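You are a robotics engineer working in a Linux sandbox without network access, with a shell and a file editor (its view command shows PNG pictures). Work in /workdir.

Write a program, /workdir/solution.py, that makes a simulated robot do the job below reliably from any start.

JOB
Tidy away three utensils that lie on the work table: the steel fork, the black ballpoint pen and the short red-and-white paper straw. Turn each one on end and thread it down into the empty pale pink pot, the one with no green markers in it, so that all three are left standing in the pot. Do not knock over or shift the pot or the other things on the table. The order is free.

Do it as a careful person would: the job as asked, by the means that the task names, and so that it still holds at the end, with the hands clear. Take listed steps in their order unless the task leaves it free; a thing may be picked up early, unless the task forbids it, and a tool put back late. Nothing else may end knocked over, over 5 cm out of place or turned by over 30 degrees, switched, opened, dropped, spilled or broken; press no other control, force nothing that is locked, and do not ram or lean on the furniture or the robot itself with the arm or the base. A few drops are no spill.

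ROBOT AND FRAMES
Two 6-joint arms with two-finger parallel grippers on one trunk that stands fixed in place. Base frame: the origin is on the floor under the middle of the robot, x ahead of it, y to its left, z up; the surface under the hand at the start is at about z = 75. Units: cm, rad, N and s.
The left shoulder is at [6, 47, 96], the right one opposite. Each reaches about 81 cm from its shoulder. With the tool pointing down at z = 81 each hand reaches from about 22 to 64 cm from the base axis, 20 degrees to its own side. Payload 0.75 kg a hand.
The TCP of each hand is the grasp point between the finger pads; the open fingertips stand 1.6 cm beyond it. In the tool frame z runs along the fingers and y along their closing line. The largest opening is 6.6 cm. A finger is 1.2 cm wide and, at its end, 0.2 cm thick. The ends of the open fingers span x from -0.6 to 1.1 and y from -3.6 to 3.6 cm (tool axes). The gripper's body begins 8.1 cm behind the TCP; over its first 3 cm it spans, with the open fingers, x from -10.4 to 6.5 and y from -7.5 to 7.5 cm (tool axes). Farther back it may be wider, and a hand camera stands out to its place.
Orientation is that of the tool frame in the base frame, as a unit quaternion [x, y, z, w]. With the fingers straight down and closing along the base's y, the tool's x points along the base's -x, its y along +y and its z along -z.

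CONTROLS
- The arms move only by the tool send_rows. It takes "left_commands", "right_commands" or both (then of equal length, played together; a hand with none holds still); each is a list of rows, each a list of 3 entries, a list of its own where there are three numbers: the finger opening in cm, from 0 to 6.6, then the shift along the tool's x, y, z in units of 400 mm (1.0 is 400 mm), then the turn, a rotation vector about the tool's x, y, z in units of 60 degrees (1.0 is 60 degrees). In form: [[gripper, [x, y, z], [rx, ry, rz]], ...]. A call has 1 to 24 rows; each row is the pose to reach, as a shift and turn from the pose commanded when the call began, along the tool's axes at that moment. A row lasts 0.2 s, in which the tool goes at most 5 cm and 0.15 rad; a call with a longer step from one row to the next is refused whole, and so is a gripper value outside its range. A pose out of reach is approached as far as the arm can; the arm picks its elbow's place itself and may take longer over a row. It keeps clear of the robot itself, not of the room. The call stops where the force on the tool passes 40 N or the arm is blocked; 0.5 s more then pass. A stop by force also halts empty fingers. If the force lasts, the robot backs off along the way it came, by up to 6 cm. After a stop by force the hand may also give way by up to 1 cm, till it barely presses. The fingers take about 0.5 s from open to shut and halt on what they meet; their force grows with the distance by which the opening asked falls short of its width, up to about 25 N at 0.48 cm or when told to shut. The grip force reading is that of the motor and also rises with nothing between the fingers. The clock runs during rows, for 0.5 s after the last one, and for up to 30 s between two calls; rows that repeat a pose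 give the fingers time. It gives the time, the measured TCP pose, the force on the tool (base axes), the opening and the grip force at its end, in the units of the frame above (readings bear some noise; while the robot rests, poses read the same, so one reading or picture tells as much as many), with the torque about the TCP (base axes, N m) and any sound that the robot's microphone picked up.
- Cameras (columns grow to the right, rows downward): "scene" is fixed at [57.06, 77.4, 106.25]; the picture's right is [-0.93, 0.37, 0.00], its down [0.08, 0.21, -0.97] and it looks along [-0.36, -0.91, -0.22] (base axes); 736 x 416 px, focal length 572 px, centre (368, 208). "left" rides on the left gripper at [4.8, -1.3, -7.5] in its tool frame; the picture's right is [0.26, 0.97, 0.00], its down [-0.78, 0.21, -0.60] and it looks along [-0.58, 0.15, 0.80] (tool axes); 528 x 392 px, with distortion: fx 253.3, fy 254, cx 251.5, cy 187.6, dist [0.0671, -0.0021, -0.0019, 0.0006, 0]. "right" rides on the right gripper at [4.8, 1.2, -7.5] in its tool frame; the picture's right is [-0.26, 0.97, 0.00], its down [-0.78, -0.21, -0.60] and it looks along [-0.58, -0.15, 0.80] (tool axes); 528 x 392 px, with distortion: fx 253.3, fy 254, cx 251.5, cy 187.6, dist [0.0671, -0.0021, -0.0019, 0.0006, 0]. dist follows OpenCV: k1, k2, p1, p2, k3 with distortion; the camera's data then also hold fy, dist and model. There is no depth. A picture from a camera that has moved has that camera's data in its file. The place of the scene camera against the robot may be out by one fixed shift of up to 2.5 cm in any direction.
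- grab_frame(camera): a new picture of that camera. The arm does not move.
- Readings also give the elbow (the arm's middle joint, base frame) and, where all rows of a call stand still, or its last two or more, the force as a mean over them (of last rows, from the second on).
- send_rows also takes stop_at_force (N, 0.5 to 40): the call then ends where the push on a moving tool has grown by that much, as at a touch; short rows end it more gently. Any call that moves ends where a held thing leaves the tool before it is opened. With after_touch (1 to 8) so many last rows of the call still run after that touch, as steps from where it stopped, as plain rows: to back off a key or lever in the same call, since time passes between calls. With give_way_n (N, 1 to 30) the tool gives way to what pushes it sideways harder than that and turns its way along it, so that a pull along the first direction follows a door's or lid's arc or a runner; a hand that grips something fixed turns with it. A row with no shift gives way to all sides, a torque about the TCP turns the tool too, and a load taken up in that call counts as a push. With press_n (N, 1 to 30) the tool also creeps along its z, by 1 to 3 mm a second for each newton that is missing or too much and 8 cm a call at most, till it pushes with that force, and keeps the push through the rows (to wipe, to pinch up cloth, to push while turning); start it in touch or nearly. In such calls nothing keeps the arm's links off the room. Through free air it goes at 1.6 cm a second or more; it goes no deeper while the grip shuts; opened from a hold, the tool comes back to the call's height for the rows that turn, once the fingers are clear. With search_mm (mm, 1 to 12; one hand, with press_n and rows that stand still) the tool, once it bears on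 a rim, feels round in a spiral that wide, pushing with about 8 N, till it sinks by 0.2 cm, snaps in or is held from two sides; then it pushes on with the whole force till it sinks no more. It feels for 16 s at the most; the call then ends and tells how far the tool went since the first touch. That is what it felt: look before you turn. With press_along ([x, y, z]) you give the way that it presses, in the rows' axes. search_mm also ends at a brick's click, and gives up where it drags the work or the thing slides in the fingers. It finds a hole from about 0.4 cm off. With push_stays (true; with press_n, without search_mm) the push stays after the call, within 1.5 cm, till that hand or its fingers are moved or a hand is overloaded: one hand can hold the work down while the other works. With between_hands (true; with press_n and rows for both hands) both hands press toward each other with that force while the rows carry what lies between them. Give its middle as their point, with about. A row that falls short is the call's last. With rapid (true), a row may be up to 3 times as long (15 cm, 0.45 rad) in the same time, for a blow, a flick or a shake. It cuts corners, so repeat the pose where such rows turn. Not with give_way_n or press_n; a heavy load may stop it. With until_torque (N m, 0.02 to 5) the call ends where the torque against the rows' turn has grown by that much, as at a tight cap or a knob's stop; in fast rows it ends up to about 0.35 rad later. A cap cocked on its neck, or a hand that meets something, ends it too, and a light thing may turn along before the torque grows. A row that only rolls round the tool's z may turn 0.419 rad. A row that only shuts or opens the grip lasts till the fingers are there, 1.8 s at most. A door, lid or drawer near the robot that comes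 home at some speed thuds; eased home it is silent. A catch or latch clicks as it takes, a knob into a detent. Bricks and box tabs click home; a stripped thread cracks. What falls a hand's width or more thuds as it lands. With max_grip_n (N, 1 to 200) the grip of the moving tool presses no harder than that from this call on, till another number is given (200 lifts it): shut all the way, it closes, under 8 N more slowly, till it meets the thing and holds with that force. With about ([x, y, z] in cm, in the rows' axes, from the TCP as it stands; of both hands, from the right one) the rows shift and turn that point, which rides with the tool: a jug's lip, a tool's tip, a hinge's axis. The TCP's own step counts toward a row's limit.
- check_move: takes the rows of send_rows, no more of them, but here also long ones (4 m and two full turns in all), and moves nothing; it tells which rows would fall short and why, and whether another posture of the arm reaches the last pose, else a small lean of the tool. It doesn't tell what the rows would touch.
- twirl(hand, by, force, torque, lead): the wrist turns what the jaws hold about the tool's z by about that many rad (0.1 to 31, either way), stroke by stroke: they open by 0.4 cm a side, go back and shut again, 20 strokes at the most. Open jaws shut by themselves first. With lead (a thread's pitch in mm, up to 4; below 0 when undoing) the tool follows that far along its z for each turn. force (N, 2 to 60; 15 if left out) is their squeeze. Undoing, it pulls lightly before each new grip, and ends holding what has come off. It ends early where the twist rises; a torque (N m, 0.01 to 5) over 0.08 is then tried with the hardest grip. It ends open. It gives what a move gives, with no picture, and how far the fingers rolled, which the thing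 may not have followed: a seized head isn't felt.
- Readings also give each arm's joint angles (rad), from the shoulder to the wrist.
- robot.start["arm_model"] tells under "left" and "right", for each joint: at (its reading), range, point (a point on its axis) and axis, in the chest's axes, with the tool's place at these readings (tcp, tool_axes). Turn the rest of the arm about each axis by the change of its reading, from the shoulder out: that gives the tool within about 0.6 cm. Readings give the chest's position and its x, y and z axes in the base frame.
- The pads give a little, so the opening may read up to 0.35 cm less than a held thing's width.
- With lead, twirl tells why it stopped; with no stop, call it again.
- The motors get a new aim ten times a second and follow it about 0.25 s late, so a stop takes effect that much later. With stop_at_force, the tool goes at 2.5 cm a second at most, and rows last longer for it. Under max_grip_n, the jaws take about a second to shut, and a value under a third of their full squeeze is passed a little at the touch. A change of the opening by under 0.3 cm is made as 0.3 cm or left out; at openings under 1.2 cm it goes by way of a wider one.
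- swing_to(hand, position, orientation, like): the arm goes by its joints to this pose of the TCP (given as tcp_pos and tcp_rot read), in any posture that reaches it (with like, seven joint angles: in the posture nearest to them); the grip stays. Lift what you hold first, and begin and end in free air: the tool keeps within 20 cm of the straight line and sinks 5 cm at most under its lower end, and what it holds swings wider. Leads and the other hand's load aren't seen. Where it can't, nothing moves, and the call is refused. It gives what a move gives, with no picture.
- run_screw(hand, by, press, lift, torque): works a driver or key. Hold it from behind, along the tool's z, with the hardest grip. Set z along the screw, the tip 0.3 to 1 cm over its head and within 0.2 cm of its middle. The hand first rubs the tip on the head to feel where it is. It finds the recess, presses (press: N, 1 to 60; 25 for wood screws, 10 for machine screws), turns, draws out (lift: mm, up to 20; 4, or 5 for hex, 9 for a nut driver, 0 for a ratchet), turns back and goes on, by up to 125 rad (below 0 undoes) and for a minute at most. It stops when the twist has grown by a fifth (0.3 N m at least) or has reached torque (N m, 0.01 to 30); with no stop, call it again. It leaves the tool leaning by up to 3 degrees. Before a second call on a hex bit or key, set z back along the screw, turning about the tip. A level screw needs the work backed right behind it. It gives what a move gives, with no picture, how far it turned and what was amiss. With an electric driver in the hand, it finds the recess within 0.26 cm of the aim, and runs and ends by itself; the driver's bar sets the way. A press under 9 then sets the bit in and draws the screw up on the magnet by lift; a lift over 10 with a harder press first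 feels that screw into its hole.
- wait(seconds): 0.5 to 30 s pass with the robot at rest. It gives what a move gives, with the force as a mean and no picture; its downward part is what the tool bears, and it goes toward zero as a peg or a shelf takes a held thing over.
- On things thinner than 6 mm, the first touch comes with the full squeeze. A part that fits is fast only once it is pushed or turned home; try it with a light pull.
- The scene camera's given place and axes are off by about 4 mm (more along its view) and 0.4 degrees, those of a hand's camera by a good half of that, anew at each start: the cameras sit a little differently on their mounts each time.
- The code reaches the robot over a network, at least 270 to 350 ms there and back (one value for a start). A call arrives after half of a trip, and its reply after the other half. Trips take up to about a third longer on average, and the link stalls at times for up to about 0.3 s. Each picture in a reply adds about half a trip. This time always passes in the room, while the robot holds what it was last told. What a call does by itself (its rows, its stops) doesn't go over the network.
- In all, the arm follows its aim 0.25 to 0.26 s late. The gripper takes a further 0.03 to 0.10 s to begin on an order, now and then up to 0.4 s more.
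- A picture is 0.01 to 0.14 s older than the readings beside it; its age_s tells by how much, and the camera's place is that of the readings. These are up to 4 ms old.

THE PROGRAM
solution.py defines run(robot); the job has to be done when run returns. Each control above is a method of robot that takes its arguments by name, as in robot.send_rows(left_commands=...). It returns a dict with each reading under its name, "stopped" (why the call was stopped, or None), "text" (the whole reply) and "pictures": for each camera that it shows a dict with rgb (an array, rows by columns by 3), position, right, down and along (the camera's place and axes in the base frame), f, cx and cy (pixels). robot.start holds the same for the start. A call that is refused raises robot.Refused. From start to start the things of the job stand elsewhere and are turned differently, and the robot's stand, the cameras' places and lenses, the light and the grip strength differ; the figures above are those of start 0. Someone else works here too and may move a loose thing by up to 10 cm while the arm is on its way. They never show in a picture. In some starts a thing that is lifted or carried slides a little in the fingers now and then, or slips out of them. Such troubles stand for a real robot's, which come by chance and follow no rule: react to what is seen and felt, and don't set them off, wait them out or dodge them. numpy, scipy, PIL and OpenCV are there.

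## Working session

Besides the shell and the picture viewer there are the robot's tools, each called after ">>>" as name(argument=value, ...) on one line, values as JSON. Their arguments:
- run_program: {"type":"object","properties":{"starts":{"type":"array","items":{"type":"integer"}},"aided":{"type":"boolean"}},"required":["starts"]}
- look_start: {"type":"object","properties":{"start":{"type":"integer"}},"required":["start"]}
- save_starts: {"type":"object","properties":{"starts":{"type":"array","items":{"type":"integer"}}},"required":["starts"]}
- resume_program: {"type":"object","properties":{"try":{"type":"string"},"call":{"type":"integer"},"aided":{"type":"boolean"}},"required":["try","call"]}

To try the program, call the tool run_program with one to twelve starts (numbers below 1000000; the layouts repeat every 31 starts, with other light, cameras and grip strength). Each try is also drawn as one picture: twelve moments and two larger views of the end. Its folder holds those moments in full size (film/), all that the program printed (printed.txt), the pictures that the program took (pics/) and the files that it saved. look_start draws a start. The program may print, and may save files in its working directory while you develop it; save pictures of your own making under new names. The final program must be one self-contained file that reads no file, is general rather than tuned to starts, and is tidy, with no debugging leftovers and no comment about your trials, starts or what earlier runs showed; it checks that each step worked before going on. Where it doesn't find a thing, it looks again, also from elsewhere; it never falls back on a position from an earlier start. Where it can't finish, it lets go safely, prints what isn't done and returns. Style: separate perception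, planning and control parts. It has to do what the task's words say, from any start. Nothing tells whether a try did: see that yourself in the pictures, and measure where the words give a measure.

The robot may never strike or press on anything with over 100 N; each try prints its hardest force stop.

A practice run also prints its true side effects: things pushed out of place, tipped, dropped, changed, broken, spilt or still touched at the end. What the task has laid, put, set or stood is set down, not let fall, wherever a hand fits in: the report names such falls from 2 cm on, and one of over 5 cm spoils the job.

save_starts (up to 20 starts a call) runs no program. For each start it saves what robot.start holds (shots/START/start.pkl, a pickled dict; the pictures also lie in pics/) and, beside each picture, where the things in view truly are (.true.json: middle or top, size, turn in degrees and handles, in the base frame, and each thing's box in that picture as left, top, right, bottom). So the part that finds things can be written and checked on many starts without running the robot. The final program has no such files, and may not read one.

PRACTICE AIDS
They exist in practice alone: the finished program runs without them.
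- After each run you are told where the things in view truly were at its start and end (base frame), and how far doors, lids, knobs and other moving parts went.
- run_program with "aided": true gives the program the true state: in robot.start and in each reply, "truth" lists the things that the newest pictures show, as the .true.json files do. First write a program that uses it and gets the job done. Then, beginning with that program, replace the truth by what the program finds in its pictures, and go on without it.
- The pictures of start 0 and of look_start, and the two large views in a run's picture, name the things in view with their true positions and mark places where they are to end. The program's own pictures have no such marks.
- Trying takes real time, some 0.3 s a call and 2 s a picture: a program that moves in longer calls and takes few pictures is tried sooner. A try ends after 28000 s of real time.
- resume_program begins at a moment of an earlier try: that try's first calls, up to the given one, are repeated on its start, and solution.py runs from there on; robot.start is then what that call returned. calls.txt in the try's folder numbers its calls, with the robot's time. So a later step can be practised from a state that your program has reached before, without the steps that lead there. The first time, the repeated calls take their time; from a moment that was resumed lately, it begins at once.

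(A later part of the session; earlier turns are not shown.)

View /workdir/v/a.png

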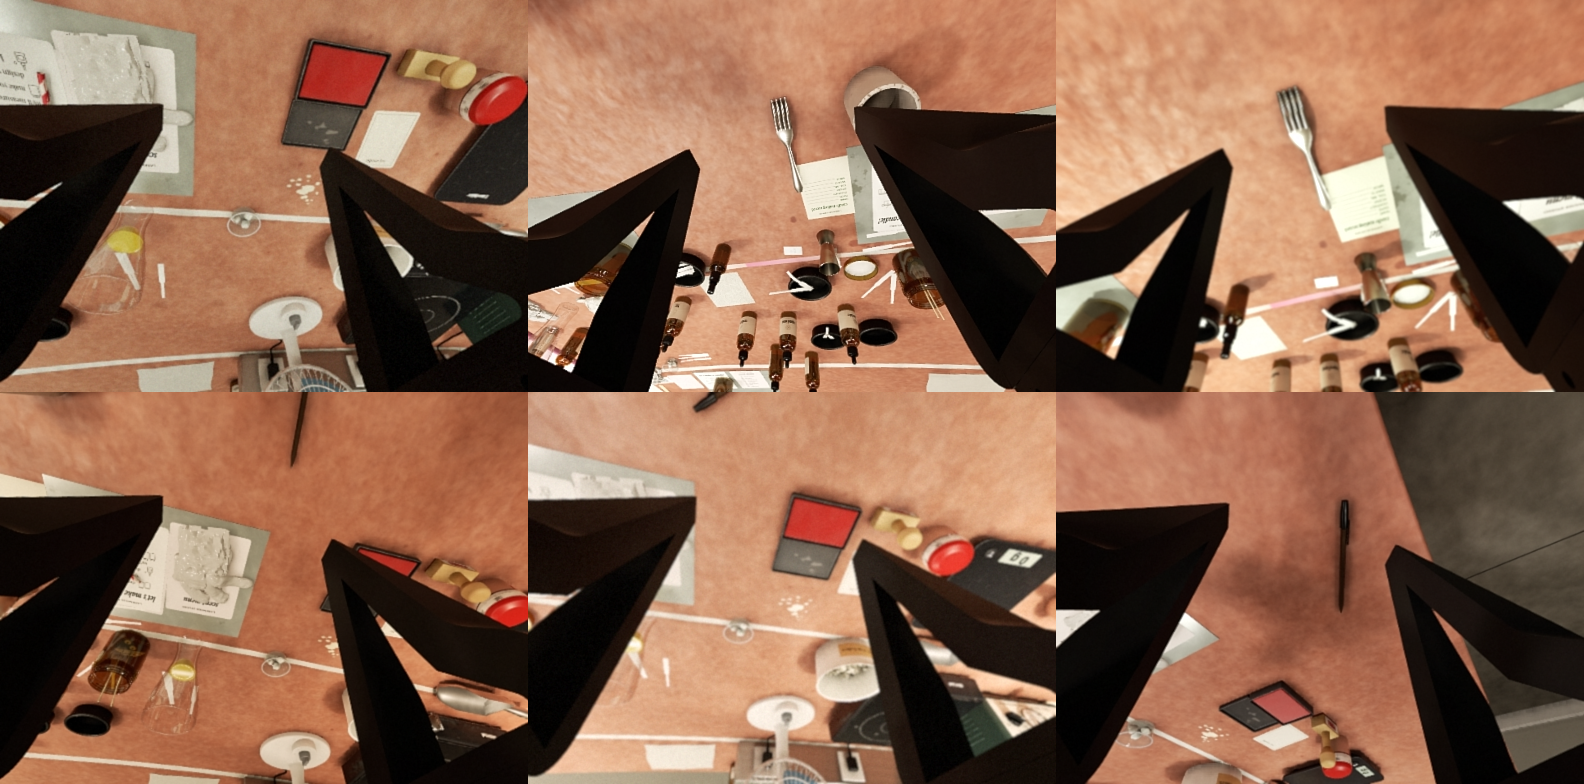

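```bash
cd /workdir; mkdir -p lib; cat > lib/base.py <<'E'
import math, pickle
import numpy as np
import cv2
from scipy.spatial.transform import Rotation

def rot(v): return Rotation.from_rotvec(np.asarray(v,float)).as_matrix()
def rotvec(R): return Rotation.from_matrix(R).as_rotvec()
def rx(a): c,s=math.cos(a),math.sin(a); return np.array([[1,0,0],[0,c,-s],[0,s,c]])
def ry(a): c,s=math.cos(a),math.sin(a); return np.array([[c,0,s],[0,1,0],[-s,0,c]])
def rz(a): c,s=math.cos(a),math.sin(a); return np.array([[c,-s,0],[s,c,0],[0,0,1]])
DOWN=np.diag([-1.,1,-1])
def tool(az,lean,roll=0.):
    "tool whose -x side faces az; lean>0 points the fingers toward az"
    return rz(az)@rx(roll)@ry(-lean)@DOWN
LINK=np.array([[0,0,1.],[0,1,0],[-1,0,0]])
class Kin:
    def __init__(s,model,chest):
        P=np.array(model['point']); A=np.array(model['axis']); q=np.array(model['at'])
        s.sh=P[1]+chest; s.sign=A[0][2]
        s.l1=np.linalg.norm(P[3]-P[1]); s.l2=np.linalg.norm(P[5]-P[3]); s.l3=np.linalg.norm(np.array(model['tcp'])-P[5])
        psi=s.sign*q[0]; f=np.array([math.cos(psi),math.sin(psi),0])
        u=P[3]-P[1]; s.o1=math.atan2(u@f,u[2])-q[1]
        v=P[5]-P[3]; s.o2=math.atan2(-v[2],v@f)-q[1]-q[3]
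        s.lo,s.hi=np.array(model['range']).T
    def fk(s,q):
        psi=s.sign*q[0]; a=q[1]+s.o1; ph=q[1]+q[3]+s.o2
        Z=rz(psi)
        el=s.sh+Z@np.array([s.l1*math.sin(a),0,s.l1*math.cos(a)])
        wr=el+Z@np.array([s.l2*math.cos(ph),0,-s.l2*math.sin(ph)])
        R=Z@ry(ph)@rx(s.sign*q[4])@ry(q[5])@rx(s.sign*q[6])@LINK
        return wr+s.l3*R[:,2],R,el,wr
    def ik(s,p,R,margin=0.0):
        w=np.asarray(p)-s.l3*R[:,2]-s.sh
        d=np.linalg.norm(w)
        if d>s.l1+s.l2-0.02 or d<8: return None
        psi=math.atan2(w[1],w[0]); r=math.hypot(w[0],w[1])
        a=math.atan2(r,w[2])-math.acos((s.l1**2+d*d-s.l2**2)/(2*s.l1*d))
        ph=math.atan2(s.l1*math.cos(a)-w[2],r-s.l1*math.sin(a))
        M=(rz(psi)@ry(ph)).T@R@LINK.T
        q5=math.acos(np.clip(M[0,0],-1,1))
        q4=math.atan2(M[1,0],-M[2,0]); q6=math.atan2(M[0,1],M[0,2])
        q1=a-s.o1
        q=np.array([s.sign*psi,q1,0,ph-s.o2-q1,s.sign*q4,q5,s.sign*q6])
        m=np.array([1,1,0,1,1,1,1])*margin
        if (q<s.lo+m-1e-9).any() or (q>s.hi-m+1e-9).any(): return None
        return q
class Arm:
    def __init__(s,robot,name,log):
        s.robot=robot; s.name=name; s.log=log
        st=robot.start
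        s.kin=Kin(st['arm_model'][name],np.array(st['chest position']))
        s.read(st); s.cp=s.p.copy(); s.cR=s.R.copy(); s.grip=6.6
    def read(s,r):
        n=s.name
        s.p=np.array(r[n+'_tcp_pos'],float); s.R=Rotation.from_quat(r[n+'_tcp_rot']).as_matrix()
        s.q=np.array(r[n+'_joint angles'],float); s.gap=r[n+'_finger_gap']; s.F=np.array(r[n+'_contact_force']); s.gf=r[n+'_gripper_force']; s.last=r
    def rows(s,poses,grip=None,**kw):
        if grip is not None: s.grip=grip
        for i in range(0,len(poses),24):
            ch=poses[i:i+24]
            rows=[[float(s.grip),(s.cR.T@(p-s.cp)/40).tolist(),(rotvec(s.cR.T@R)/(math.pi/3)).tolist()] for p,R in ch]
            r=s.robot.send_rows(**{s.name+'_commands':rows},**kw); s.read(r)
            s.cp,s.cR=ch[-1][0].copy(),ch[-1][1].copy()
            if r['stopped']:
                print('STOPPED',r['stopped']); s.cp,s.cR=s.p.copy(),s.R.copy(); return r
        return r
    def line(s,p,R=None,step=3.0,hold=1,**kw):
        p=np.asarray(p,float); R=s.cR if R is None else R
        w=rotvec(s.cR.T@R)
        n=max(1,int(math.ceil(max(np.linalg.norm(p-s.cp)/step,np.linalg.norm(w)/0.13))))
        P=[(s.cp+(p-s.cp)*k/n,s.cR@rot(w*k/n)) for k in range(1,n+1)]
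        return s.rows(P+[P[-1]]*hold,**kw)
    def joint(s,p,R,**kw):
        q0=s.kin.ik(s.cp,s.cR); q1=s.kin.ik(p,R)
        if q0 is None: q0=s.q
        if q1 is None: print('NO IK',p); return None
        fine=[s.kin.fk(q0+(q1-q0)*t)[:2] for t in np.linspace(0,1,201)]
        P=[]; lp,lR=s.cp,s.cR
        for k in range(1,201):
            if k==200 or np.linalg.norm(fine[k+1][0]-lp)>3.5 or np.linalg.norm(rotvec(lR.T@fine[k+1][1]))>0.135:
                P.append(fine[k]); lp,lR=fine[k]
        return s.rows(P+[P[-1]],**kw)
    def settle(s,p,R=None,tol=0.1,n=3):
        R=s.cR if R is None else R
        for _ in range(n):
            e=np.asarray(p)-s.p
            if np.linalg.norm(e)<tol: break
            s.line(s.cp+e,R,hold=2)
    def snap(s,tag='',cam=None):
        cam=cam or s.name
        r=s.robot.grab_frame(camera=cam)
        s.log.append(dict(tag=tag,cam=cam,arm=s.name,pic=dict(r['pictures'][cam]),p=s.p,R=s.R,q=s.q,cp=s.cp,cR=s.cR,gap=s.gap,F=s.F,truth=r.get('truth')))
        return r
def thing(truth,name):
    for t in truth or []:
        if t['name']==name: return t
E
cat > exp/e2.py <<'E'
def run(robot):
    log=[]
    L=Arm(robot,'left',log); Rr=Arm(robot,'right',log)
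    D=math.radians
    for a in (L,Rr):
        p,R,el,wr=a.kin.fk(a.q); print(a.name,p-a.p,np.degrees(rotvec(R.T@a.R)),a.kin.ik(a.p,a.R)-a.q)
    def go(a,p,az,lean,tag=''):
        R=tool(D(az),D(lean)); p=np.array(p,float)
        if a.joint(p,R) is None: return
        a.snap(tag)
        print(a.name,p,az,lean,'err',np.round(a.p-p,2),np.round(np.degrees(rotvec(a.R@R.T)),1),'F',a.F,'q',np.round(a.q,2))
    Rr.joint(np.array([25,-50,105.]),tool(0,0))
    for a,sg in ((L,1),(Rr,-1)):
        S=lambda x,y,z:(x,sg*y,z)
        for p,az,lean in [(S(35,35,102),0,-20),(S(35,20,102),0,-20),(S(35,5,102),0,-10),(S(45,15,100),0,0),(S(45,30,100),0,0),(S(45,30,92),0,0),(S(45,30,86),0,0),(S(45,30,86),0,30),(S(45,30,86),60,30),(S(45,30,86),120,30),(S(45,30,92),0,0),(S(45,30,86),-60,30),(S(45,30,86),-120,30),(S(45,30,92),-120,0),(S(45,20,98),-120,-35),(S(40,10,98),120,-35),(S(40,10,92),120,-35),(S(40,20,98),60,-35),(S(40,20,98),0,-35),(S(50,15,92),-30,30),(S(57,12,86),-30,35),(S(57,12,82),-30,35),(S(50,15,95),-30,30)]:
            go(a,p,az*sg,lean)
        a.joint(np.array(S(25,50,105.)),tool(0,0))
    L.snap('scene','scene')
    pickle.dump(log,open('log.pkl','wb'))
E
cat lib/base.py exp/e2.py > solution.py
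```

```text
(no output)
```

>>> run_program(starts=[19,21], aided=true)

```text
start 19: the program ran to its end; ended at 150 s after 98 calls; force stops 0; side effects: none; picture: runs/004_start19/film.png
truly, at the start (base frame, cm): fork middle [45.1, -8.5, 75.8], turned 0.0 degrees; pot top [26.1, 7.6, 75.7], turned 51.0 degrees; ballpoint pen middle [27.6, 26.3, 75.4], turned 144.0 degrees; paper straw middle [58.7, 12.1, 75.6], turned 177.0 degrees; pen pot middle [26.1, 7.6, 79.4], turned 51.0 degrees; used glove middle [54.1, 24.8, 76.4]; ink pad middle [51.0, 52.5, 75.8], turned -90.0 degrees; scent menu middle [57.0, 24.7, 75.1], turned -88.0 degrees; record card middle [54.8, -3.6, 75.1], turned -88.0 degrees; metal sheet middle [58.3, 17.4, 75.0], turned -89.0 degrees; rubber stamp middle [44.5, 63.5, 78.9], turned -90.0 degrees; instruction card middle [58.5, 11.3, 75.2], turned -90.0 degrees; scent menu middle [59.0, 12.0, 75.1], turned -91.0 degrees; jigger middle [67.3, -5.3, 79.3], turned -90.0 degrees; mixing glass middle [74.1, 24.6, 83.2], turned -90.0 degrees; gift card middle [56.0, 64.5, 75.0], turned -86.0 degrees
truly, at the end (base frame, cm): fork middle [45.1, -8.5, 75.8], turned 0.0 degrees; pot top [26.1, 7.6, 75.7], turned 51.0 degrees; ballpoint pen middle [27.6, 26.3, 75.4], turned 144.0 degrees; paper straw middle [58.7, 12.1, 75.6], turned 177.0 degrees; rubber stamp middle [44.5, 63.5, 78.9], turned -90.0 degrees; ink pad middle [51.0, 52.5, 75.8], turned -90.0 degrees; dial middle [47.0, 72.5, 79.8], turned to 0.0 degrees (shut 0.0, open 355.0); kitchen timer middle [47.0, 72.5, 76.7], turned -90.0 degrees
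truly, parts that move: dial turns from 0 (shut) to 355 (open) degrees: 0 at the start, 0 to 0 on the way, 0 at the end; spray button slides from 0 (shut) to 4 (open) mm: -0 at the start, -0 to -0 on the way, -0 at the end
68]
right [ 45. -30. 100.] 0 0 err [ 0.    0.13 -0.77] [0.3 1.4 0. ] F [16.6  8.2  4. ] q [0.41 0.26 0.   1.46 0.02 1.45 0.4 ]
right [ 45. -30.  92.] 0 0 err [0.09 0.11 0.74] [ 1.  -0.3 -0.1] F [2.9 0.2 5.6] q [0.41 0.29 0.   1.64 0.02 1.21 0.4 ]
right [ 45. -30.  86.] 0 0 err [0.17 0.15 0.74] [ 1.  -0.3 -0.2] F [3.9 1.  5.2] q [0.41 0.38 0.   1.72 0.02 1.03 0.4 ]
right [ 45. -30.  86.] 0 30 err [-0.09 -0.05 -0.48] [ 0.1  1.  -0.4] F [12.   6.6 -4.4] q [ 0.53  0.22  0.    2.12 -0.63  0.43  1.07]
right [ 45. -30.  86.] -60 30 err [-0.11  0.05  0.34] [ 0.8 -0.2  0.1] F [-10.3  -9.1   0.3] q [ 0.64  0.42  0.    1.76 -0.58  1.1   2.  ]
right [ 45. -30.  86.] -120 30 err [-0.13  0.24  0.33] [ 0.9 -0.2  0.6] F [-16.   -8.5   1.4] q [ 0.53  0.67  0.    1.32 -0.24  1.6   2.66]
right [ 45. -30.  92.] 0 0 err [-0.07  0.12 -0.68] [0.2 1.1 0.1] F [15.5  7.8  0.2] q [0.41 0.32 0.   1.64 0.01 1.2  0.4 ]
right [ 45. -30.  86.] 60 30 err [-0.23  0.25 -0.6 ] [0.4 1.2 0.2] F [ 6.8  2.7 -5.4] q [ 0.24  0.26  0.    2.07  0.75  0.58 -1.4 ]
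right [ 45. -30.  86.] 120 30 err [-0.16  0.25  0.37] [ 0.8 -0.1 -0.1] F [-15.8  -1.3   0.9] q [ 0.19  0.49  0.    1.65  0.54  1.24 -2.15]
right [ 45. -30.  92.] 120 0 err [-0.41 -0.1  -1.06] [ 0.4  2.  -0.2] F [ 2.8  1.  -5.8] q [ 0.4   0.32  0.    1.65  0.02  1.2  -1.7 ]
right [ 45. -20.  98.] 120 -35 err [-0.11 -0.18  0.29] [0.9 0.  0.1] F [-12.4 -14.4  -4.8] q [ 0.83  0.5   0.    1.22 -0.57  1.61 -1.23]
right [ 40. -10.  98.] -120 -35 err [-0.08  0.1  -0.67] [-0.3  0.6  0.5] F [11.7 12.1 -0.1] q [0.76 0.18 0.   1.75 0.28 0.65 2.68]
right [ 40. -10.  92.] -120 -35 err [0.   0.24 0.99] [ 0.9 -0.6  0.2] F [1.5 1.  6. ] q [0.76 0.24 0.   1.84 0.37 0.48 2.57]
right [ 40. -20.  98.] -60 -35 err [-0.21 -0.05  0.35] [ 0.3 -0.1 -0.1] F [-13.7  -4.7  -1.9] q [0.4  0.28 0.   1.57 0.62 1.4  1.31]
right [ 40. -20.  98.] 0 -35 err [ 0.03 -0.13  0.44] [ 0.6 -0.3 -0.5] F [-19.6 -11.7  -4.9] q [0.53 0.64 0.   0.99 0.34 2.03 0.61]
right [ 50. -15.  92.] 30 30 err [-0.02 -0.13 -1.  ] [-0.2  1.4 -0.3] F [14.8 11.2 -2. ] q [ 0.65  0.42  0.    1.58 -0.09  0.65  0.19]
right [ 57. -12.  86.] 30 35 err [-0.42 -0.06  0.44] [0.1 0.3 0.1] F [-12.5  -9.2   2.8] q [ 0.62  0.66  0.    1.36 -0.1   0.52  0.17]
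right [ 57. -12.  82.] 30 35 err [0.02 0.25 0.91] [ 0.7 -0.3  0.1] F [3.7 2.6 5.5] q [ 0.62  0.74  0.    1.36 -0.12  0.43  0.19]
right [ 50. -15.  95.] 30 30 err [ 0.22 -0.05 -1.01] [-0.2  1.  -0.2] F [14.9  9.7 -2.6] q [ 0.65  0.38  0.    1.54 -0.09  0.72  0.18]

start 21: the program ran to its end; ended at 157 s after 98 calls; force stops 0; side effects: none; picture: runs/004_start21/film.png
truly, at the start (base frame, cm): fork middle [45.1, -8.5, 75.8], turned 0.0 degrees; pot top [27.5, 6.8, 75.7], turned -180.0 degrees; ballpoint pen middle [32.8, 21.5, 75.4], turned 20.0 degrees; paper straw middle [62.3, 14.3, 75.6], turned -159.0 degrees; pen pot middle [27.5, 6.8, 79.4], turned -180.0 degrees; used glove middle [54.1, 24.8, 76.4]; record card middle [54.8, -3.6, 75.1], turned -88.0 degrees; scent menu middle [57.0, 24.7, 75.1], turned -88.0 degrees; metal sheet middle [58.3, 17.4, 75.0], turned -89.0 degrees; instruction card middle [58.5, 11.3, 75.2], turned -90.0 degrees; scent menu middle [59.0, 12.0, 75.1], turned -91.0 degrees; jigger middle [67.3, -5.3, 79.3], turned -90.0 degrees; spray button middle [67.5, -29.4, 85.4], slid to -0.0 (shut 0.0, open 0.4); spray head middle [67.5, -29.4, 80.1], turned -50.0 degrees; mixing glass middle [74.1, 24.6, 83.2], turned -90.0 degrees; ink pad middle [51.0, 52.5, 75.8], turned -90.0 degrees
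truly, at the end (base frame, cm): fork middle [45.1, -8.5, 75.8], turned 0.0 degrees; pot top [27.5, 6.8, 75.7], turned -180.0 degrees; ballpoint pen middle [32.8, 21.5, 75.4], turned 20.0 degrees; paper straw middle [62.3, 14.3, 75.6], turned -159.0 degrees
truly, parts that move: spray button slides from 0 (shut) to 4 (open) mm: -0 at the start, -0 to -0 on the way, -0 at the end
ght [ 45. -30. 100.] 0 0 err [ 0.22  0.24 -0.63] [0.2 1.3 0.1] F [19.1  9.   4.1] q [0.41 0.26 0.   1.44 0.01 1.46 0.4 ]
right [ 45. -30.  92.] 0 0 err [0.24 0.22 0.87] [ 1.  -0.3  0.1] F [2.3 1.6 7.1] q [0.41 0.29 0.   1.62 0.01 1.21 0.4 ]
right [ 45. -30.  86.] 0 0 err [0.2  0.21 0.67] [ 1.  -0.5 -0.1] F [3.5 0.8 7.1] q [0.41 0.38 0.   1.72 0.02 1.03 0.4 ]
right [ 45. -30.  86.] 0 30 err [-0.11  0.08 -0.59] [-0.1  1.  -0.1] F [12.2  6.9 -5. ] q [ 0.53  0.22  0.    2.12 -0.64  0.43  1.07]
right [ 45. -30.  86.] -60 30 err [-0.09  0.01  0.3 ] [ 0.6 -0.   0.4] F [-11.7  -9.7   0.6] q [ 0.64  0.42  0.    1.76 -0.58  1.09  1.99]
right [ 45. -30.  86.] -120 30 err [-0.04  0.32  0.36] [ 0.7 -0.1  0.4] F [-16.8  -8.7   0. ] q [ 0.53  0.67  0.    1.31 -0.24  1.61  2.66]
right [ 45. -30.  92.] 0 0 err [-0.1   0.19 -0.83] [ 0.1  1.5 -0.1] F [15.8  8.2 -0.4] q [0.41 0.33 0.   1.63 0.01 1.21 0.41]
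right [ 45. -30.  86.] 60 30 err [-0.13  0.19 -0.58] [0.5 1.3 0.2] F [13.6  3.6 -4.5] q [ 0.24  0.26  0.    2.07  0.74  0.58 -1.39]
right [ 45. -30.  86.] 120 30 err [-0.22  0.26  0.26] [ 1.  -0.3 -0.2] F [-15.7  -2.    1.2] q [ 0.19  0.48  0.    1.66  0.54  1.23 -2.15]
right [ 45. -30.  92.] 120 0 err [-0.34 -0.04 -1.06] [ 0.3  1.9 -0.2] F [ 7.5  2.1 -2.8] q [ 0.4   0.32  0.    1.65  0.02  1.2  -1.7 ]
right [ 45. -20.  98.] 120 -35 err [-0.01 -0.25  0.34] [0.7 0.  0.1] F [-13.3 -16.   -4.5] q [ 0.83  0.5   0.    1.22 -0.57  1.61 -1.23]
right [ 40. -10.  98.] -120 -35 err [-0.02  0.11 -0.85] [-0.8  0.8  0.5] F [12.7 12.2  0.1] q [0.76 0.19 0.   1.74 0.28 0.66 2.68]
right [ 40. -10.  92.] -120 -35 err [0.14 0.15 0.97] [ 0.7 -0.4  0.3] F [2.6 3.4 6.7] q [0.76 0.24 0.   1.84 0.37 0.49 2.57]
right [ 40. -20.  98.] -60 -35 err [-0.24 -0.02  0.38] [ 0.4 -0.  -0.1] F [-14.   -5.6  -4.4] q [0.4  0.28 0.   1.57 0.62 1.4  1.31]
right [ 40. -20.  98.] 0 -35 err [ 0.05 -0.1   0.38] [ 0.6  0.  -0.5] F [-21.5 -13.   -5.8] q [0.53 0.64 0.   0.98 0.34 2.03 0.61]
right [ 50. -15.  92.] 30 30 err [-0.08 -0.11 -1.13] [-0.5  1.6 -0.5] F [15.8 11.1 -3.2] q [ 0.65  0.42  0.    1.58 -0.1   0.65  0.2 ]
right [ 57. -12.  86.] 30 35 err [-0.16  0.09  0.32] [-0.   0.5  0.2] F [-16.5 -10.    2.4] q [ 0.62  0.68  0.    1.34 -0.1   0.53  0.17]
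right [ 57. -12.  82.] 30 35 err [0.2  0.36 0.9 ] [ 0.5 -0.2  0.3] F [3.  2.6 5.5] q [ 0.62  0.74  0.    1.35 -0.12  0.44  0.18]
right [ 50. -15.  95.] 30 30 err [ 0.17 -0.07 -1.16] [-0.3  0.9 -0.1] F [16.1 10.6 -2.9] q [ 0.65  0.38  0.    1.54 -0.09  0.72  0.18]
```

```bash
cd /workdir; cat > lib/ba_test.py <<'E'
import sys,pickle,time; sys.path.insert(0,'lib')
from base import *
from scipy.optimize import least_squares
from scipy.sparse import lil_matrix
class V:
    def __init__(s,e):
        p=e['pic']; s.e=e
        s.K=np.array([[p['f'],0,p['cx']],[0,p.get('fy',p['f']),p['cy']],[0,0,1]])
        s.rgb=cv2.undistort(p['rgb'],s.K,np.array(p['dist'],float))
        R=np.array([p['right'],p['down'],p['along']]).T; u,_,vt=np.linalg.svd(R); s.R0=u@vt; s.c0=np.array(p['position'])
        s.R=s.R0.copy(); s.c=s.c0.copy(); s.tcp=e['p']
        g=s.rgb.astype(np.float32).mean(2)
        s.g=np.log(g+10)
        s.ok=cv2.erode((s.rgb.max(2)>70).astype(np.uint8),np.ones((7,7)))
    def set(s,x):
        s.x=x; W=rot(x[3:]); s.R=W@s.R0; s.c=s.tcp+x[:3]+W@(s.c0-s.tcp)
    def H(s,z=75):
        Rt=s.R.T; return s.K@np.c_[Rt[:,0],Rt[:,1],Rt@(np.array([0,0,z])-s.c)]
    def ground(s,px,z=75):
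        d=np.c_[px,np.ones(len(px))]@np.linalg.inv(s.K).T@s.R.T
        return (s.c+d*((z-s.c[2])/d[:,2])[:,None])[:,:2]
    def pix(s,xy):
        h=np.c_[xy,np.ones(len(xy))]@s.H().T; return h[:,:2]/h[:,2:]
RES=0.15; X0,Y0,NX,NY=15,-65,480,870
G=np.array([[RES,0,X0],[0,RES,Y0],[0,0,1]])
xs,ys=np.meshgrid(X0+RES*np.arange(NX),Y0+RES*np.arange(NY))
def ortho(v):
    H=v.H()@G; fl=cv2.INTER_LINEAR|cv2.WARP_INVERSE_MAP
    ok=cv2.warpPerspective(v.ok,H,(NX,NY),flags=cv2.INTER_NEAREST|cv2.WARP_INVERSE_MAP).astype(np.float32)
    h=v.c[2]-75
    ok*=(np.hypot(xs-v.c[0],ys-v.c[1])<1.5*h)&((xs-v.c[0])*v.R[0,2]+(ys-v.c[1])*v.R[1,2]-h*v.R[2,2]>0)
    g=cv2.warpPerspective(cv2.GaussianBlur(v.g,(0,0),max(0.3,0.4*RES*253/h)),H,(NX,NY),flags=fl)
    b=lambda a,s:cv2.GaussianBlur(a*ok,(0,0),s)/(cv2.GaussianBlur(ok,(0,0),s)+1e-4)
    d=b(g,0.8)-b(g,4)
    d=d/np.sqrt(b(d*d,4)+1e-5)*ok
    return d,ok
def match(a,b,oa,ob,search,half=14,step=14):
    da,ka=oa; db,kb=ob
    both=cv2.blur(ka,(2*half+1,)*2)*cv2.blur(kb,(2*half+1,)*2)>0.9
    m=half+search; A=[];B=[]
    for y in range(m,NY-m,step):
        for x in range(m,NX-m,step):
            if not both[y,x]: continue
            r=cv2.matchTemplate(db[y-m:y+m+1,x-m:x+m+1],da[y-half:y+half+1,x-half:x+half+1],cv2.TM_CCOEFF_NORMED)
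            _,s,_,(i,j)=cv2.minMaxLoc(r)
            if s<0.5 or min(i,j)==0 or max(i,j)==2*search: continue
            f=lambda l,c,r_:0.5*(l-r_)/(l-2*c+r_-1e-9)
            A.append((x,y)); B.append((x+i-search+f(*r[j,i-1:i+2]),y+j-search+f(*r[j-1:j+2,i])))
    if len(A)<12: return None
    A=np.array(A,float);B=np.array(B,float)
    Hh,inl=cv2.findHomography(A,B,cv2.RANSAC,1.2)
    if Hh is None: return None
    inl=inl.ravel()>0
    if inl.sum()<12 or inl.mean()<0.4: return None
    return a.pix(A[inl]*RES+[X0,Y0]),b.pix(B[inl]*RES+[X0,Y0])
def solve(vs,M):
    n=len(vs)
    def f(x):
        for i,v in enumerate(vs): v.set(x[6*i:6*i+6])
        r=[(x.reshape(-1,6)/[0.6,0.6,0.6,0.07,0.07,0.07]).ravel()]
        for i,j,pa,pb in M:
            ga,gb=vs[i].ground(pa),vs[j].ground(pb)
            e=np.r_[(vs[j].pix(ga)-pb).ravel(),(vs[i].pix(gb)-pa).ravel()]/1.0
            r.append(e/(1+e*e)**0.25)
        return np.concatenate(r)
    x=np.concatenate([getattr(v,'x',np.zeros(6)) for v in vs])
    N=len(f(x)); S=lil_matrix((N,6*n),dtype=int); S[np.arange(6*n),np.arange(6*n)]=1; k=6*n
    for i,j,pa,pb in M:
        m=4*len(pa); S[k:k+m,6*i:6*i+6]=1; S[k:k+m,6*j:6*j+6]=1; k+=m
    from scipy.optimize._numdiff import approx_derivative,group_columns
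    S=S.tocsr(); gr=group_columns(S)
    for it in range(10):
        J=approx_derivative(f,x,method='2-point',sparsity=(S,gr)); r=f(x)
        x=x-np.linalg.solve((J.T@J).toarray(),J.T@r)
    r=f(x); print('rms',r[6*n:].std(),len(M))
if __name__=='__main__':
    log=pickle.load(open(sys.argv[1]+'/log.pkl','rb'))
    vs=[V(e) for e in log if e['cam']!='scene']
    for search in (30,14,5):
        O=[ortho(v) for v in vs]; M=[]
        for i in range(len(vs)):
            ov=[(O[i][1][::4,::4]*O[j][1][::4,::4]).sum() if j!=i else 0 for j in range(len(vs))]
            for j in np.argsort(ov)[::-1][:5]:
                if any(m[0]==j and m[1]==i for m in M): continue
                m=match(vs[i],vs[j],O[i],O[j],search,step=14 if ov[j]<2000 else 22)
                if m: M.append((i,j,*m))
        solve(vs,M)
    for i,v in enumerate(vs):
        e=v.e; n=sum(len(m[2]) for m in M if i in m[:2])
        print(e['cam'][0],np.round(e['p']).astype(int),'n%4d'%n,'dp',np.round(v.x[:3],2),'w',np.round(np.degrees(v.x[3:]),1),'wt',np.round(np.degrees(e['R'].T@v.x[3:]),1))
    pickle.dump([(v.x,sum(len(m[2]) for m in M if i in m[:2])) for i,v in enumerate(vs)],open(sys.argv[1]+'/ba.pkl','wb'))
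    acc=np.zeros((NY,NX,3)); w=np.zeros((NY,NX))+1e-6
    for v in vs:
        ok=ortho(v)[1]/(np.hypot(np.hypot(xs-v.c[0],ys-v.c[1])*2,v.c[2]-75)/30)**6
        acc+=cv2.warpPerspective(v.rgb,v.H()@G,(NX,NY),flags=cv2.INTER_LINEAR|cv2.WARP_INVERSE_MAP)*ok[...,None]; w+=ok
    im=(acc/w[...,None]).astype(np.uint8)[...,::-1].copy()
    for nme in ['fork','ballpoint pen','paper straw']:
        t=thing(log[-1]['truth'],nme); a=np.radians(t['yaw'])
        for sg in(1,-1):
            q=(np.array(t['centre'][:2])+sg*t['size'][0]/2*np.array([np.cos(a),np.sin(a)])-[X0,Y0])/RES
            cv2.circle(im,tuple(int(round(k)) for k in q),2,(0,255,0),-1)
    cv2.imwrite('v/a.png',cv2.resize(np.rot90(im).copy(),None,fx=1.5,fy=1.5))
E
time python3 lib/ba_test.py runs/004_start19
```

```text
rms 1.6745407253344282 178
rms 0.788943089399855 168
rms 0.2635024044657186 164
l [ 35  35 102] n 620 dp [0.19 0.34 0.33] w [ 3.4 -0.7  3.9] wt [-1.9 -0.6 -4.8]
l [ 35  20 102] n 785 dp [0.14 0.08 0.17] w [ 3.1 -1.1  4.1] wt [-1.5 -1.1 -4.9]
l [ 35   5 102] n 428 dp [ 0.05 -0.16  0.2 ] w [ 1.7 -1.3  4.8] wt [-0.9 -1.3 -5. ]
l [45 15 99] n 398 dp [ 0.17 -0.06  0.21] w [ 1.4 -1.2  4.5] wt [-1.3 -1.1 -4.6]
l [45 30 99] n 448 dp [0.18 0.16 0.24] w [ 1.7 -0.9  4.2] wt [-1.6 -0.8 -4.3]
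l [45 30 93] n 380 dp [0.09 0.09 0.15] w [ 1.6 -0.9  3.9] wt [-1.6 -0.9 -3.8]
l [45 30 87] n 383 dp [0.04 0.08 0.03] w [ 1.6 -1.   3.6] wt [-1.7 -1.  -3.6]
l [45 30 85] n  13 dp [ 0.25 -0.52  0.02] w [0.7 0.3 3.2] wt [-2.1  0.3 -2.5]
l [45 30 86] n 163 dp [ 0.21 -0.31  0.25] w [ 0.3 -3.1  2.7] wt [ 0.8 -1.8 -3.6]
l [45 30 86] n 180 dp [ 0.26 -0.06  0.2 ] w [ 2.7 -2.9  3.1] wt [ 1.8 -0.9 -4.6]
l [45 30 91] n 382 dp [0.09 0.14 0.15] w [ 1.7 -1.   3.8] wt [-1.6 -1.  -3.8]
l [45 30 85] n  59 dp [0.16 0.11 0.08] w [0.7 3.4 2.6] wt [ 1.   2.3 -3.5]
l [45 30 86] n 114 dp [-0.08  0.17 -0.08] w [2.6 1.6 2.9] wt [ 0.9  1.5 -3.8]
l [45 30 91] n 187 dp [0.35 0.1  0.22] w [ 1.5 -0.6  3.8] wt [ 0.2  1.5 -3.9]
l [45 20 98] n 268 dp [ 0.51 -0.49  0.66] w [-0.1 -3.2  3.3] wt [-0.5  1.5 -4.3]
l [40 10 97] n 221 dp [-0.21 -0.37  0.19] w [-0.3  1.3  3. ] wt [ 0.6 -0.4 -3.3]
l [40 10 93] n 190 dp [-0.28 -0.39  0.15] w [-0.5  1.5  2.7] wt [ 0.3 -0.4 -3.1]
l [40 20 98] n 383 dp [-0.09  0.05 -0.07] w [3.1 1.8 3.2] wt [-0.7 -1.8 -4.4]
l [40 20 98] n 406 dp [0.08 0.03 0.06] w [ 4.3 -0.9  3.5] wt [-1.6 -1.  -5.4]
l [50 15 91] n 221 dp [-0.09 -0.22  0.03] w [-1.  -0.2  3.3] wt [-0.9 -0.6 -3.3]
l [57 12 86] n  65 dp [-0.1  -0.34  0.  ] w [-1.4  0.2  3.1] wt [-0.7 -0.5 -3.3]
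l [57 12 83] n  29 dp [-0.2  -0.41  0.01] w [-1.2  0.3  2.6] wt [-0.5 -0.4 -2.8]
l [50 15 94] n 207 dp [-0.03 -0.24  0.11] w [-0.9 -0.1  3.4] wt [-1.  -0.5 -3.4]
r [ 35 -35 102] n 489 dp [-0.09 -0.2  -0.39] w [-1.4 -2.9 -0.8] wt [ 1.  -2.9  1.1]
r [ 35 -20 102] n1004 dp [-0.08  0.28 -0.41] w [-0.5 -2.9 -1.2] wt [ 0.1 -2.9  1.3]
r [ 35  -5 103] n 811 dp [-0.15  0.79 -0.25] w [ 0.6 -2.7 -1.4] wt [-0.8 -2.7  1.3]
r [ 45 -15  99] n 592 dp [ 0.08  0.41 -0.12] w [ 0.  -3.  -0.8] wt [-0.  -3.   0.8]
r [ 45 -30  99] n 426 dp [ 0.08 -0.05 -0.1 ] w [-0.7 -3.  -0.5] wt [ 0.7 -3.   0.5]
r [ 45 -30  93] n 400 dp [ 0.04 -0.06 -0.14] w [-0.6 -3.  -0.2] wt [ 0.6 -3.   0.2]
r [ 45 -30  87] n 430 dp [ 0.03 -0.1  -0.19] w [-0.4 -2.9  0.1] wt [ 0.4 -2.9 -0.2]
r [ 45 -30  86] n 190 dp [-0.49  0.66  0.07] w [ 1.4 -1.8  1.9] wt [-2.1 -1.8 -1. ]
r [ 45 -30  86] n 136 dp [ 0.21  0.42 -0.11] w [ 0.8 -2.4  1.5] wt [-2.9 -0.5 -0.1]
r [ 45 -30  86] n 137 dp [ 0.35 -0.31 -0.51] w [-0.6 -3.1  0.8] wt [-3.   1.   0.8]
r [ 45 -30  91] n 431 dp [ 0.05 -0.08 -0.17] w [-0.6 -3.  -0.1] wt [ 0.6 -3.   0.1]
r [ 45 -30  85] n 161 dp [-0.37 -0.73 -0.34] w [-1.9 -1.9 -0.9] wt [ 2.7  0.7 -0.5]
r [ 45 -30  86] n  52 dp [-0.47 -0.73 -0.57] w [-2.4 -2.7 -1.1] wt [1.6 3.4 0.4]
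r [ 45 -30  91] n 283 dp [-0.06 -0.55 -0.18] w [-0.6 -3.  -0.2] wt [2.3 2.  0.2]
r [ 45 -20  98] n 608 dp [-0.03  0.04  0.05] w [ 0.5 -3.   1.2] wt [3.  1.1 0.6]
r [ 40 -10  97] n 277 dp [0.15 0.04 0.25] w [ 0.5 -2.6 -0.7] wt [-2.   1.8 -0.6]
r [ 40 -10  93] n 231 dp [ 0.1  -0.01  0.22] w [ 0.4 -2.6 -0.6] wt [-2.   1.7 -0.7]
r [ 40 -20  98] n 544 dp [ 0.17 -0.04 -0.52] w [-1.6 -2.1 -1.7] wt [-1.8 -2.4  0.8]
r [ 40 -20  98] n 623 dp [-0.17  0.27 -0.61] w [-1.1 -2.8 -1.4] wt [ 0.1 -2.8  1.7]
r [ 50 -15  91] n 359 dp [-0.23  0.52  0.16] w [ 0.4 -2.7  0.3] wt [ 0.7 -2.5 -0.7]
r [ 57 -12  86] n 126 dp [-0.31  0.57  0.16] w [ 0.5 -2.8  0.3] wt [ 0.6 -2.7 -0.8]
r [ 57 -12  83] n  52 dp [-0.26  0.58  0.18] w [ 0.6 -2.5  0.6] wt [ 0.2 -2.5 -1. ]
r [ 50 -15  94] n 408 dp [-0.24  0.52  0.19] w [ 0.5 -2.7  0.2] wt [ 0.7 -2.6 -0.6]
real	0m30.641s
user	0m30.718s
sys	0m0.630s
```

View /workdir/v/a.png

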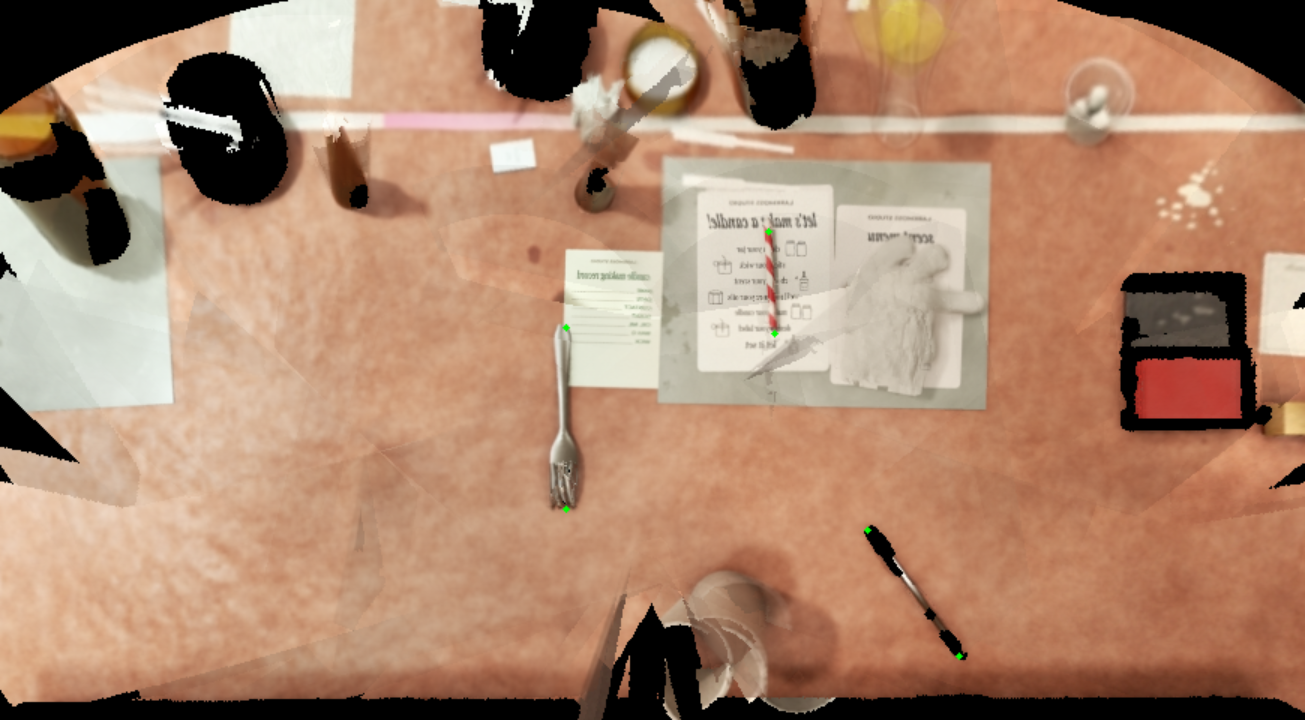

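```bash
cd /workdir; python3 lib/ba_test.py runs/004_start21 > /tmp/o.txt; head -3 /tmp/o.txt; cat > lib/fit_off.py <<'E'
import sys,pickle; sys.path.insert(0,'lib')
from base import *
from scipy.optimize import least_squares
np.set_printoptions(suppress=True,linewidth=200)
for run,s in (('runs/004_start19',19),('runs/004_start21',21)):
    log=[e for e in pickle.load(open(run+'/log.pkl','rb')) if e['cam']!='scene']; ba=pickle.load(open(run+'/ba.pkl','rb'))
    st=pickle.load(open(f'shots/{s}/start.pkl','rb'))
    K={n:Kin(st['arm_model'][n],np.array(st['chest position'])) for n in('left','right')}
    E=[(e,x) for e,(x,n) in zip(log,ba) if n>100]
    for sag in (0,1):
        def res(z,show=False):
            out=[]
            for e,x in E:
                a=z[(0 if e['cam']=='left' else 15):][:15]; k=K[e['cam']]; q=e['q']
                dq=np.insert(a[:6],2,0)
                p0,R0,el,wr=k.fk(q)
                if sag:
                    f=np.array([math.cos(k.sign*q[0]),math.sin(k.sign*q[0]),0])
                    dq[1]+=a[12]*((wr-k.sh)@f)/50; dq[3]+=a[13]*((wr-el)@f+0.4*(p0-wr)@f)/30; dq[5]+=a[14]*((p0-wr)@f)/20
                p1,R1,_,_=k.fk(q+dq)
                p=e['p']+p1-p0+R1@a[6:9]; W=R1@rot(a[9:12])@R0.T
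                g=z[30:]; Wg=rz(g[2]); pt=e['p']+x[:3]; pt=np.array([45,0,75])+(1+g[3])*Wg@(pt-[45,0,75])+[g[0],g[1],0]
                out.append(np.r_[(p-pt)/0.1,rotvec(W.T@Wg@rot(x[3:]))/0.005])
            if show: return np.array(out)
            pr=np.r_[[0.1]*6,[0.25]*3,[0.005]*3,[0.03]*3]
            return np.r_[np.ravel(out),z[:30]/np.r_[pr,pr],z[30:]/[1,1,0.03,0.03]]
        z=least_squares(res,np.zeros(34)).x; o=res(z,True)
        print(run,'sag',sag,'rms pos',(o[:,:3]*0.1).std(0).round(3),'rot',np.degrees(o[:,3:]*0.005).std(0).round(2),'gauge',z[30:].round(3))
        for a in (z[:15],z[15:30]): print('   dq',np.degrees(a[:6]).round(2),'mount',a[6:9].round(2),np.degrees(a[9:12]).round(2),'sag',np.degrees(a[12:]).round(2))
E
python3 lib/fit_off.py
```

```text
rms 1.0771767336264606 173
rms 0.578345277525877 172
rms 0.270283323763015 167
runs/004_start19 sag 0 rms pos [0.058 0.053 0.049] rot [0.16 0.16 0.09] gauge [ 0.361  0.537  0.01  -0.008]
   dq [ 0.15  0.31 -0.21 -1.72 -0.05  5.16] mount [ 0.08  0.09 -0.17] [-0.03 -0.12 -0.01] sag [-0. -0.  0.]
   dq [ 0.88  0.29  0.01 -1.82 -2.72  1.11] mount [0.09 0.27 0.1 ] [ 0.05 -0.02  0.  ] sag [0. 0. 0.]
runs/004_start19 sag 1 rms pos [0.057 0.054 0.05 ] rot [0.15 0.15 0.09] gauge [ 0.354  0.537  0.01  -0.008]
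   dq [ 0.15  0.38 -0.03 -1.72 -0.08  5.17] mount [ 0.08  0.09 -0.19] [-0.03 -0.13 -0.01] sag [-0.07 -0.15 -0.14]
   dq [ 0.88  0.33 -0.03 -1.82 -2.73  1.1 ] mount [0.09 0.27 0.08] [ 0.04 -0.03  0.  ] sag [-0.02  0.06 -0.15]
runs/004_start21 sag 0 rms pos [0.037 0.043 0.041] rot [0.15 0.12 0.12] gauge [ 0.462 -0.663 -0.016 -0.002]
   dq [ 1.37  0.12  0.09 -2.61 -3.3  -0.69] mount [-0.02 -0.08 -0.2 ] [-0.17 -0.11  0.  ] sag [-0.  0. -0.]
   dq [-1.83  0.01  0.16  3.54 -0.43  2.09] mount [ 0.05 -0.01 -0.19] [ 0.17 -0.16  0.01] sag [ 0.  0. -0.]
runs/004_start21 sag 1 rms pos [0.038 0.042 0.037] rot [0.14 0.13 0.11] gauge [ 0.467 -0.651 -0.016 -0.001]
   dq [ 1.36  0.13  0.4  -2.61 -3.3  -0.67] mount [-0.02 -0.08 -0.21] [-0.16 -0.12  0.  ] sag [-0.01 -0.3  -0.08]
   dq [-1.83  0.19  0.06  3.53 -0.43  2.07] mount [ 0.05 -0.01 -0.21] [ 0.17 -0.16  0.01] sag [-0.15  0.06 -0.1 ]
```

```bash
cd /workdir; cat > lib/fit_fr.py <<'E'
import sys,pickle; sys.path.insert(0,'lib')
from base import *
np.set_printoptions(suppress=True,linewidth=200)
for run,s in (('runs/004_start19',19),('runs/004_start21',21)):
    log=[e for e in pickle.load(open(run+'/log.pkl','rb')) if e['cam']!='scene']
    st=pickle.load(open(f'shots/{s}/start.pkl','rb'))
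    for n in('left','right'):
        k=Kin(st['arm_model'][n],np.array(st['chest position']))
        print(n,k.l1,k.l2,k.l3,k.o1,k.o2,k.sh)
        E=[e for e in log if e['cam']==n]; prev=None; D=[];Lg=[];Cr=[]
        M=[ (e['R'].T@(np.array(e['pic']['position'])-e['p'])) for e in E]; print(' mount',np.median(M,0).round(3),np.std(M,0).round(3))
        for e in E:
            qc=k.ik(e['cp'],e['cR']); qm=k.ik(e['p'],e['R'])
            if prev is not None: D.append(qm-prev); Lg.append(qc-qm); Cr.append(qm-e['q'])
            prev=qm
        D=np.array(D);Lg=np.array(Lg); print(' ik-q',np.mean(Cr,0).round(4),np.std(Cr,0).round(4))
        for j in (0,1,3,4,5,6):
            p=Lg[D[:,j]>0.02,j]*1000; m=Lg[D[:,j]<-0.02,j]*1000
            print('  j',j,'pos %.1f+-%.1f neg %.1f+-%.1f'%(p.mean(),p.std(),m.mean(),m.std()), (np.round(p).astype(int),np.round(m).astype(int)) if s==19 and n=='left' else '')
E
python3 lib/fit_fr.py
```

```text
left 30.58122463211701 29.99988333310648 19.971154197992664 0.19593803401936918 -1.5709856652663565 [ 5.98 47.01 95.99]
 mount [ 4.675 -1.323 -7.452] [0.077 0.081 0.049]
 ik-q [ 0.0002  0.0006  0.     -0.0012  0.      0.0006  0.0006] [0.0007 0.0009 0.     0.0013 0.0014 0.0016 0.0018]
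  j 0 pos 2.9+-1.7 neg -3.3+-1.6 (array([ 2,  3,  3,  4,  6,  2,  3,  4, -1]), array([-6, -4, -5, -2, -2,  0, -4, -3, -4]))
  j 1 pos 6.4+-2.6 neg -26.6+-4.6 (array([ 6,  1, 11,  7,  9,  4,  8,  7, 10,  7,  5,  4,  5]), array([-35, -25, -21, -23, -23, -24, -25, -32, -31]))
  j 3 pos 7.0+-3.0 neg -2.7+-3.1 (array([ 9,  8,  6,  8,  6,  3,  8,  3,  3, 13,  9]), array([-5, -1, -3,  1, -7, -6, -6, -1,  3]))
  j 4 pos 6.0+-4.8 neg -0.8+-3.9 (array([ 5,  1,  4,  2,  1, 11, 14,  3, 12]), array([ 3,  4, -1, -7, -7,  1,  1, -2]))
  j 5 pos -0.2+-2.5 neg -7.9+-6.3 (array([ 2,  0, -4, -3,  2,  1,  2,  2, -3]), array([ -7,  -8,  -7,  -5,  -7,  -1,  -9,  -5,   0,   0, -17, -19, -19]))
  j 6 pos 1.8+-2.4 neg -4.0+-4.4 (array([-1,  0,  1,  5,  2,  6,  2, -1]), array([ -3,  -4,  -7,  -4,   4, -11,  -8,  -3,   1]))
right 30.586042568465768 29.997701578620987 19.97241597804332 0.19578377255570556 -1.5708329784703716 [  5.98 -46.99  95.99]
 mount [ 4.816  1.319 -7.601] [0.08  0.074 0.035]
 ik-q [-0.0005  0.0004  0.     -0.0007 -0.0001 -0.0001 -0.    ] [0.0008 0.0011 0.     0.0016 0.0024 0.0016 0.0023]
  j 0 pos 5.0+-1.9 neg 0.4+-2.2 
  j 1 pos 13.8+-3.5 neg -18.6+-3.9 
  j 3 pos 4.1+-2.4 neg -8.2+-7.0 
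  j 4 pos -9.1+-4.2 neg -15.0+-7.6 
  j 5 pos 3.7+-5.2 neg -4.4+-2.5 
  j 6 pos 9.5+-7.0 neg 4.6+-4.1 
left 30.58736667318715 30.005172887353947 19.982021919715738 0.1958381349554923 -1.5707962400841322 [ 5.99 47.01 95.99]
 mount [ 4.74  -1.326 -7.463] [0.058 0.056 0.033]
 ik-q [ 0.0001  0.0004  0.     -0.001   0.0001  0.0004  0.0004] [0.0007 0.0011 0.     0.0014 0.0018 0.0019 0.0022]
  j 0 pos 2.6+-1.8 neg -2.0+-1.2 
  j 1 pos 7.4+-3.7 neg -23.9+-4.1 
  j 3 pos 9.7+-4.5 neg -4.0+-3.1 
  j 4 pos -0.5+-5.6 neg -6.1+-6.6 
  j 5 pos -0.9+-4.0 neg -8.6+-4.9 
  j 6 pos 5.3+-6.2 neg 0.5+-4.5 
right 30.580665460385262 30.004889601529946 19.972288301544218 0.19592443451318137 -1.5710133054463613 [  5.99 -46.99  95.99]
 mount [ 4.792  1.33  -7.566] [0.062 0.053 0.027]
 ik-q [-0.0003 -0.0003  0.      0.0008 -0.     -0.0006  0.0003] [0.0007 0.0011 0.     0.0019 0.0017 0.0018 0.0016]
  j 0 pos 4.0+-2.2 neg 0.1+-1.6 
  j 1 pos 11.3+-3.6 neg -22.8+-4.6 
  j 3 pos 9.3+-5.7 neg -6.2+-7.4 
  j 4 pos -8.1+-3.7 neg -12.6+-6.7 
  j 5 pos 4.1+-4.0 neg -9.7+-5.1 
  j 6 pos 8.6+-4.0 neg 4.5+-5.3 
```

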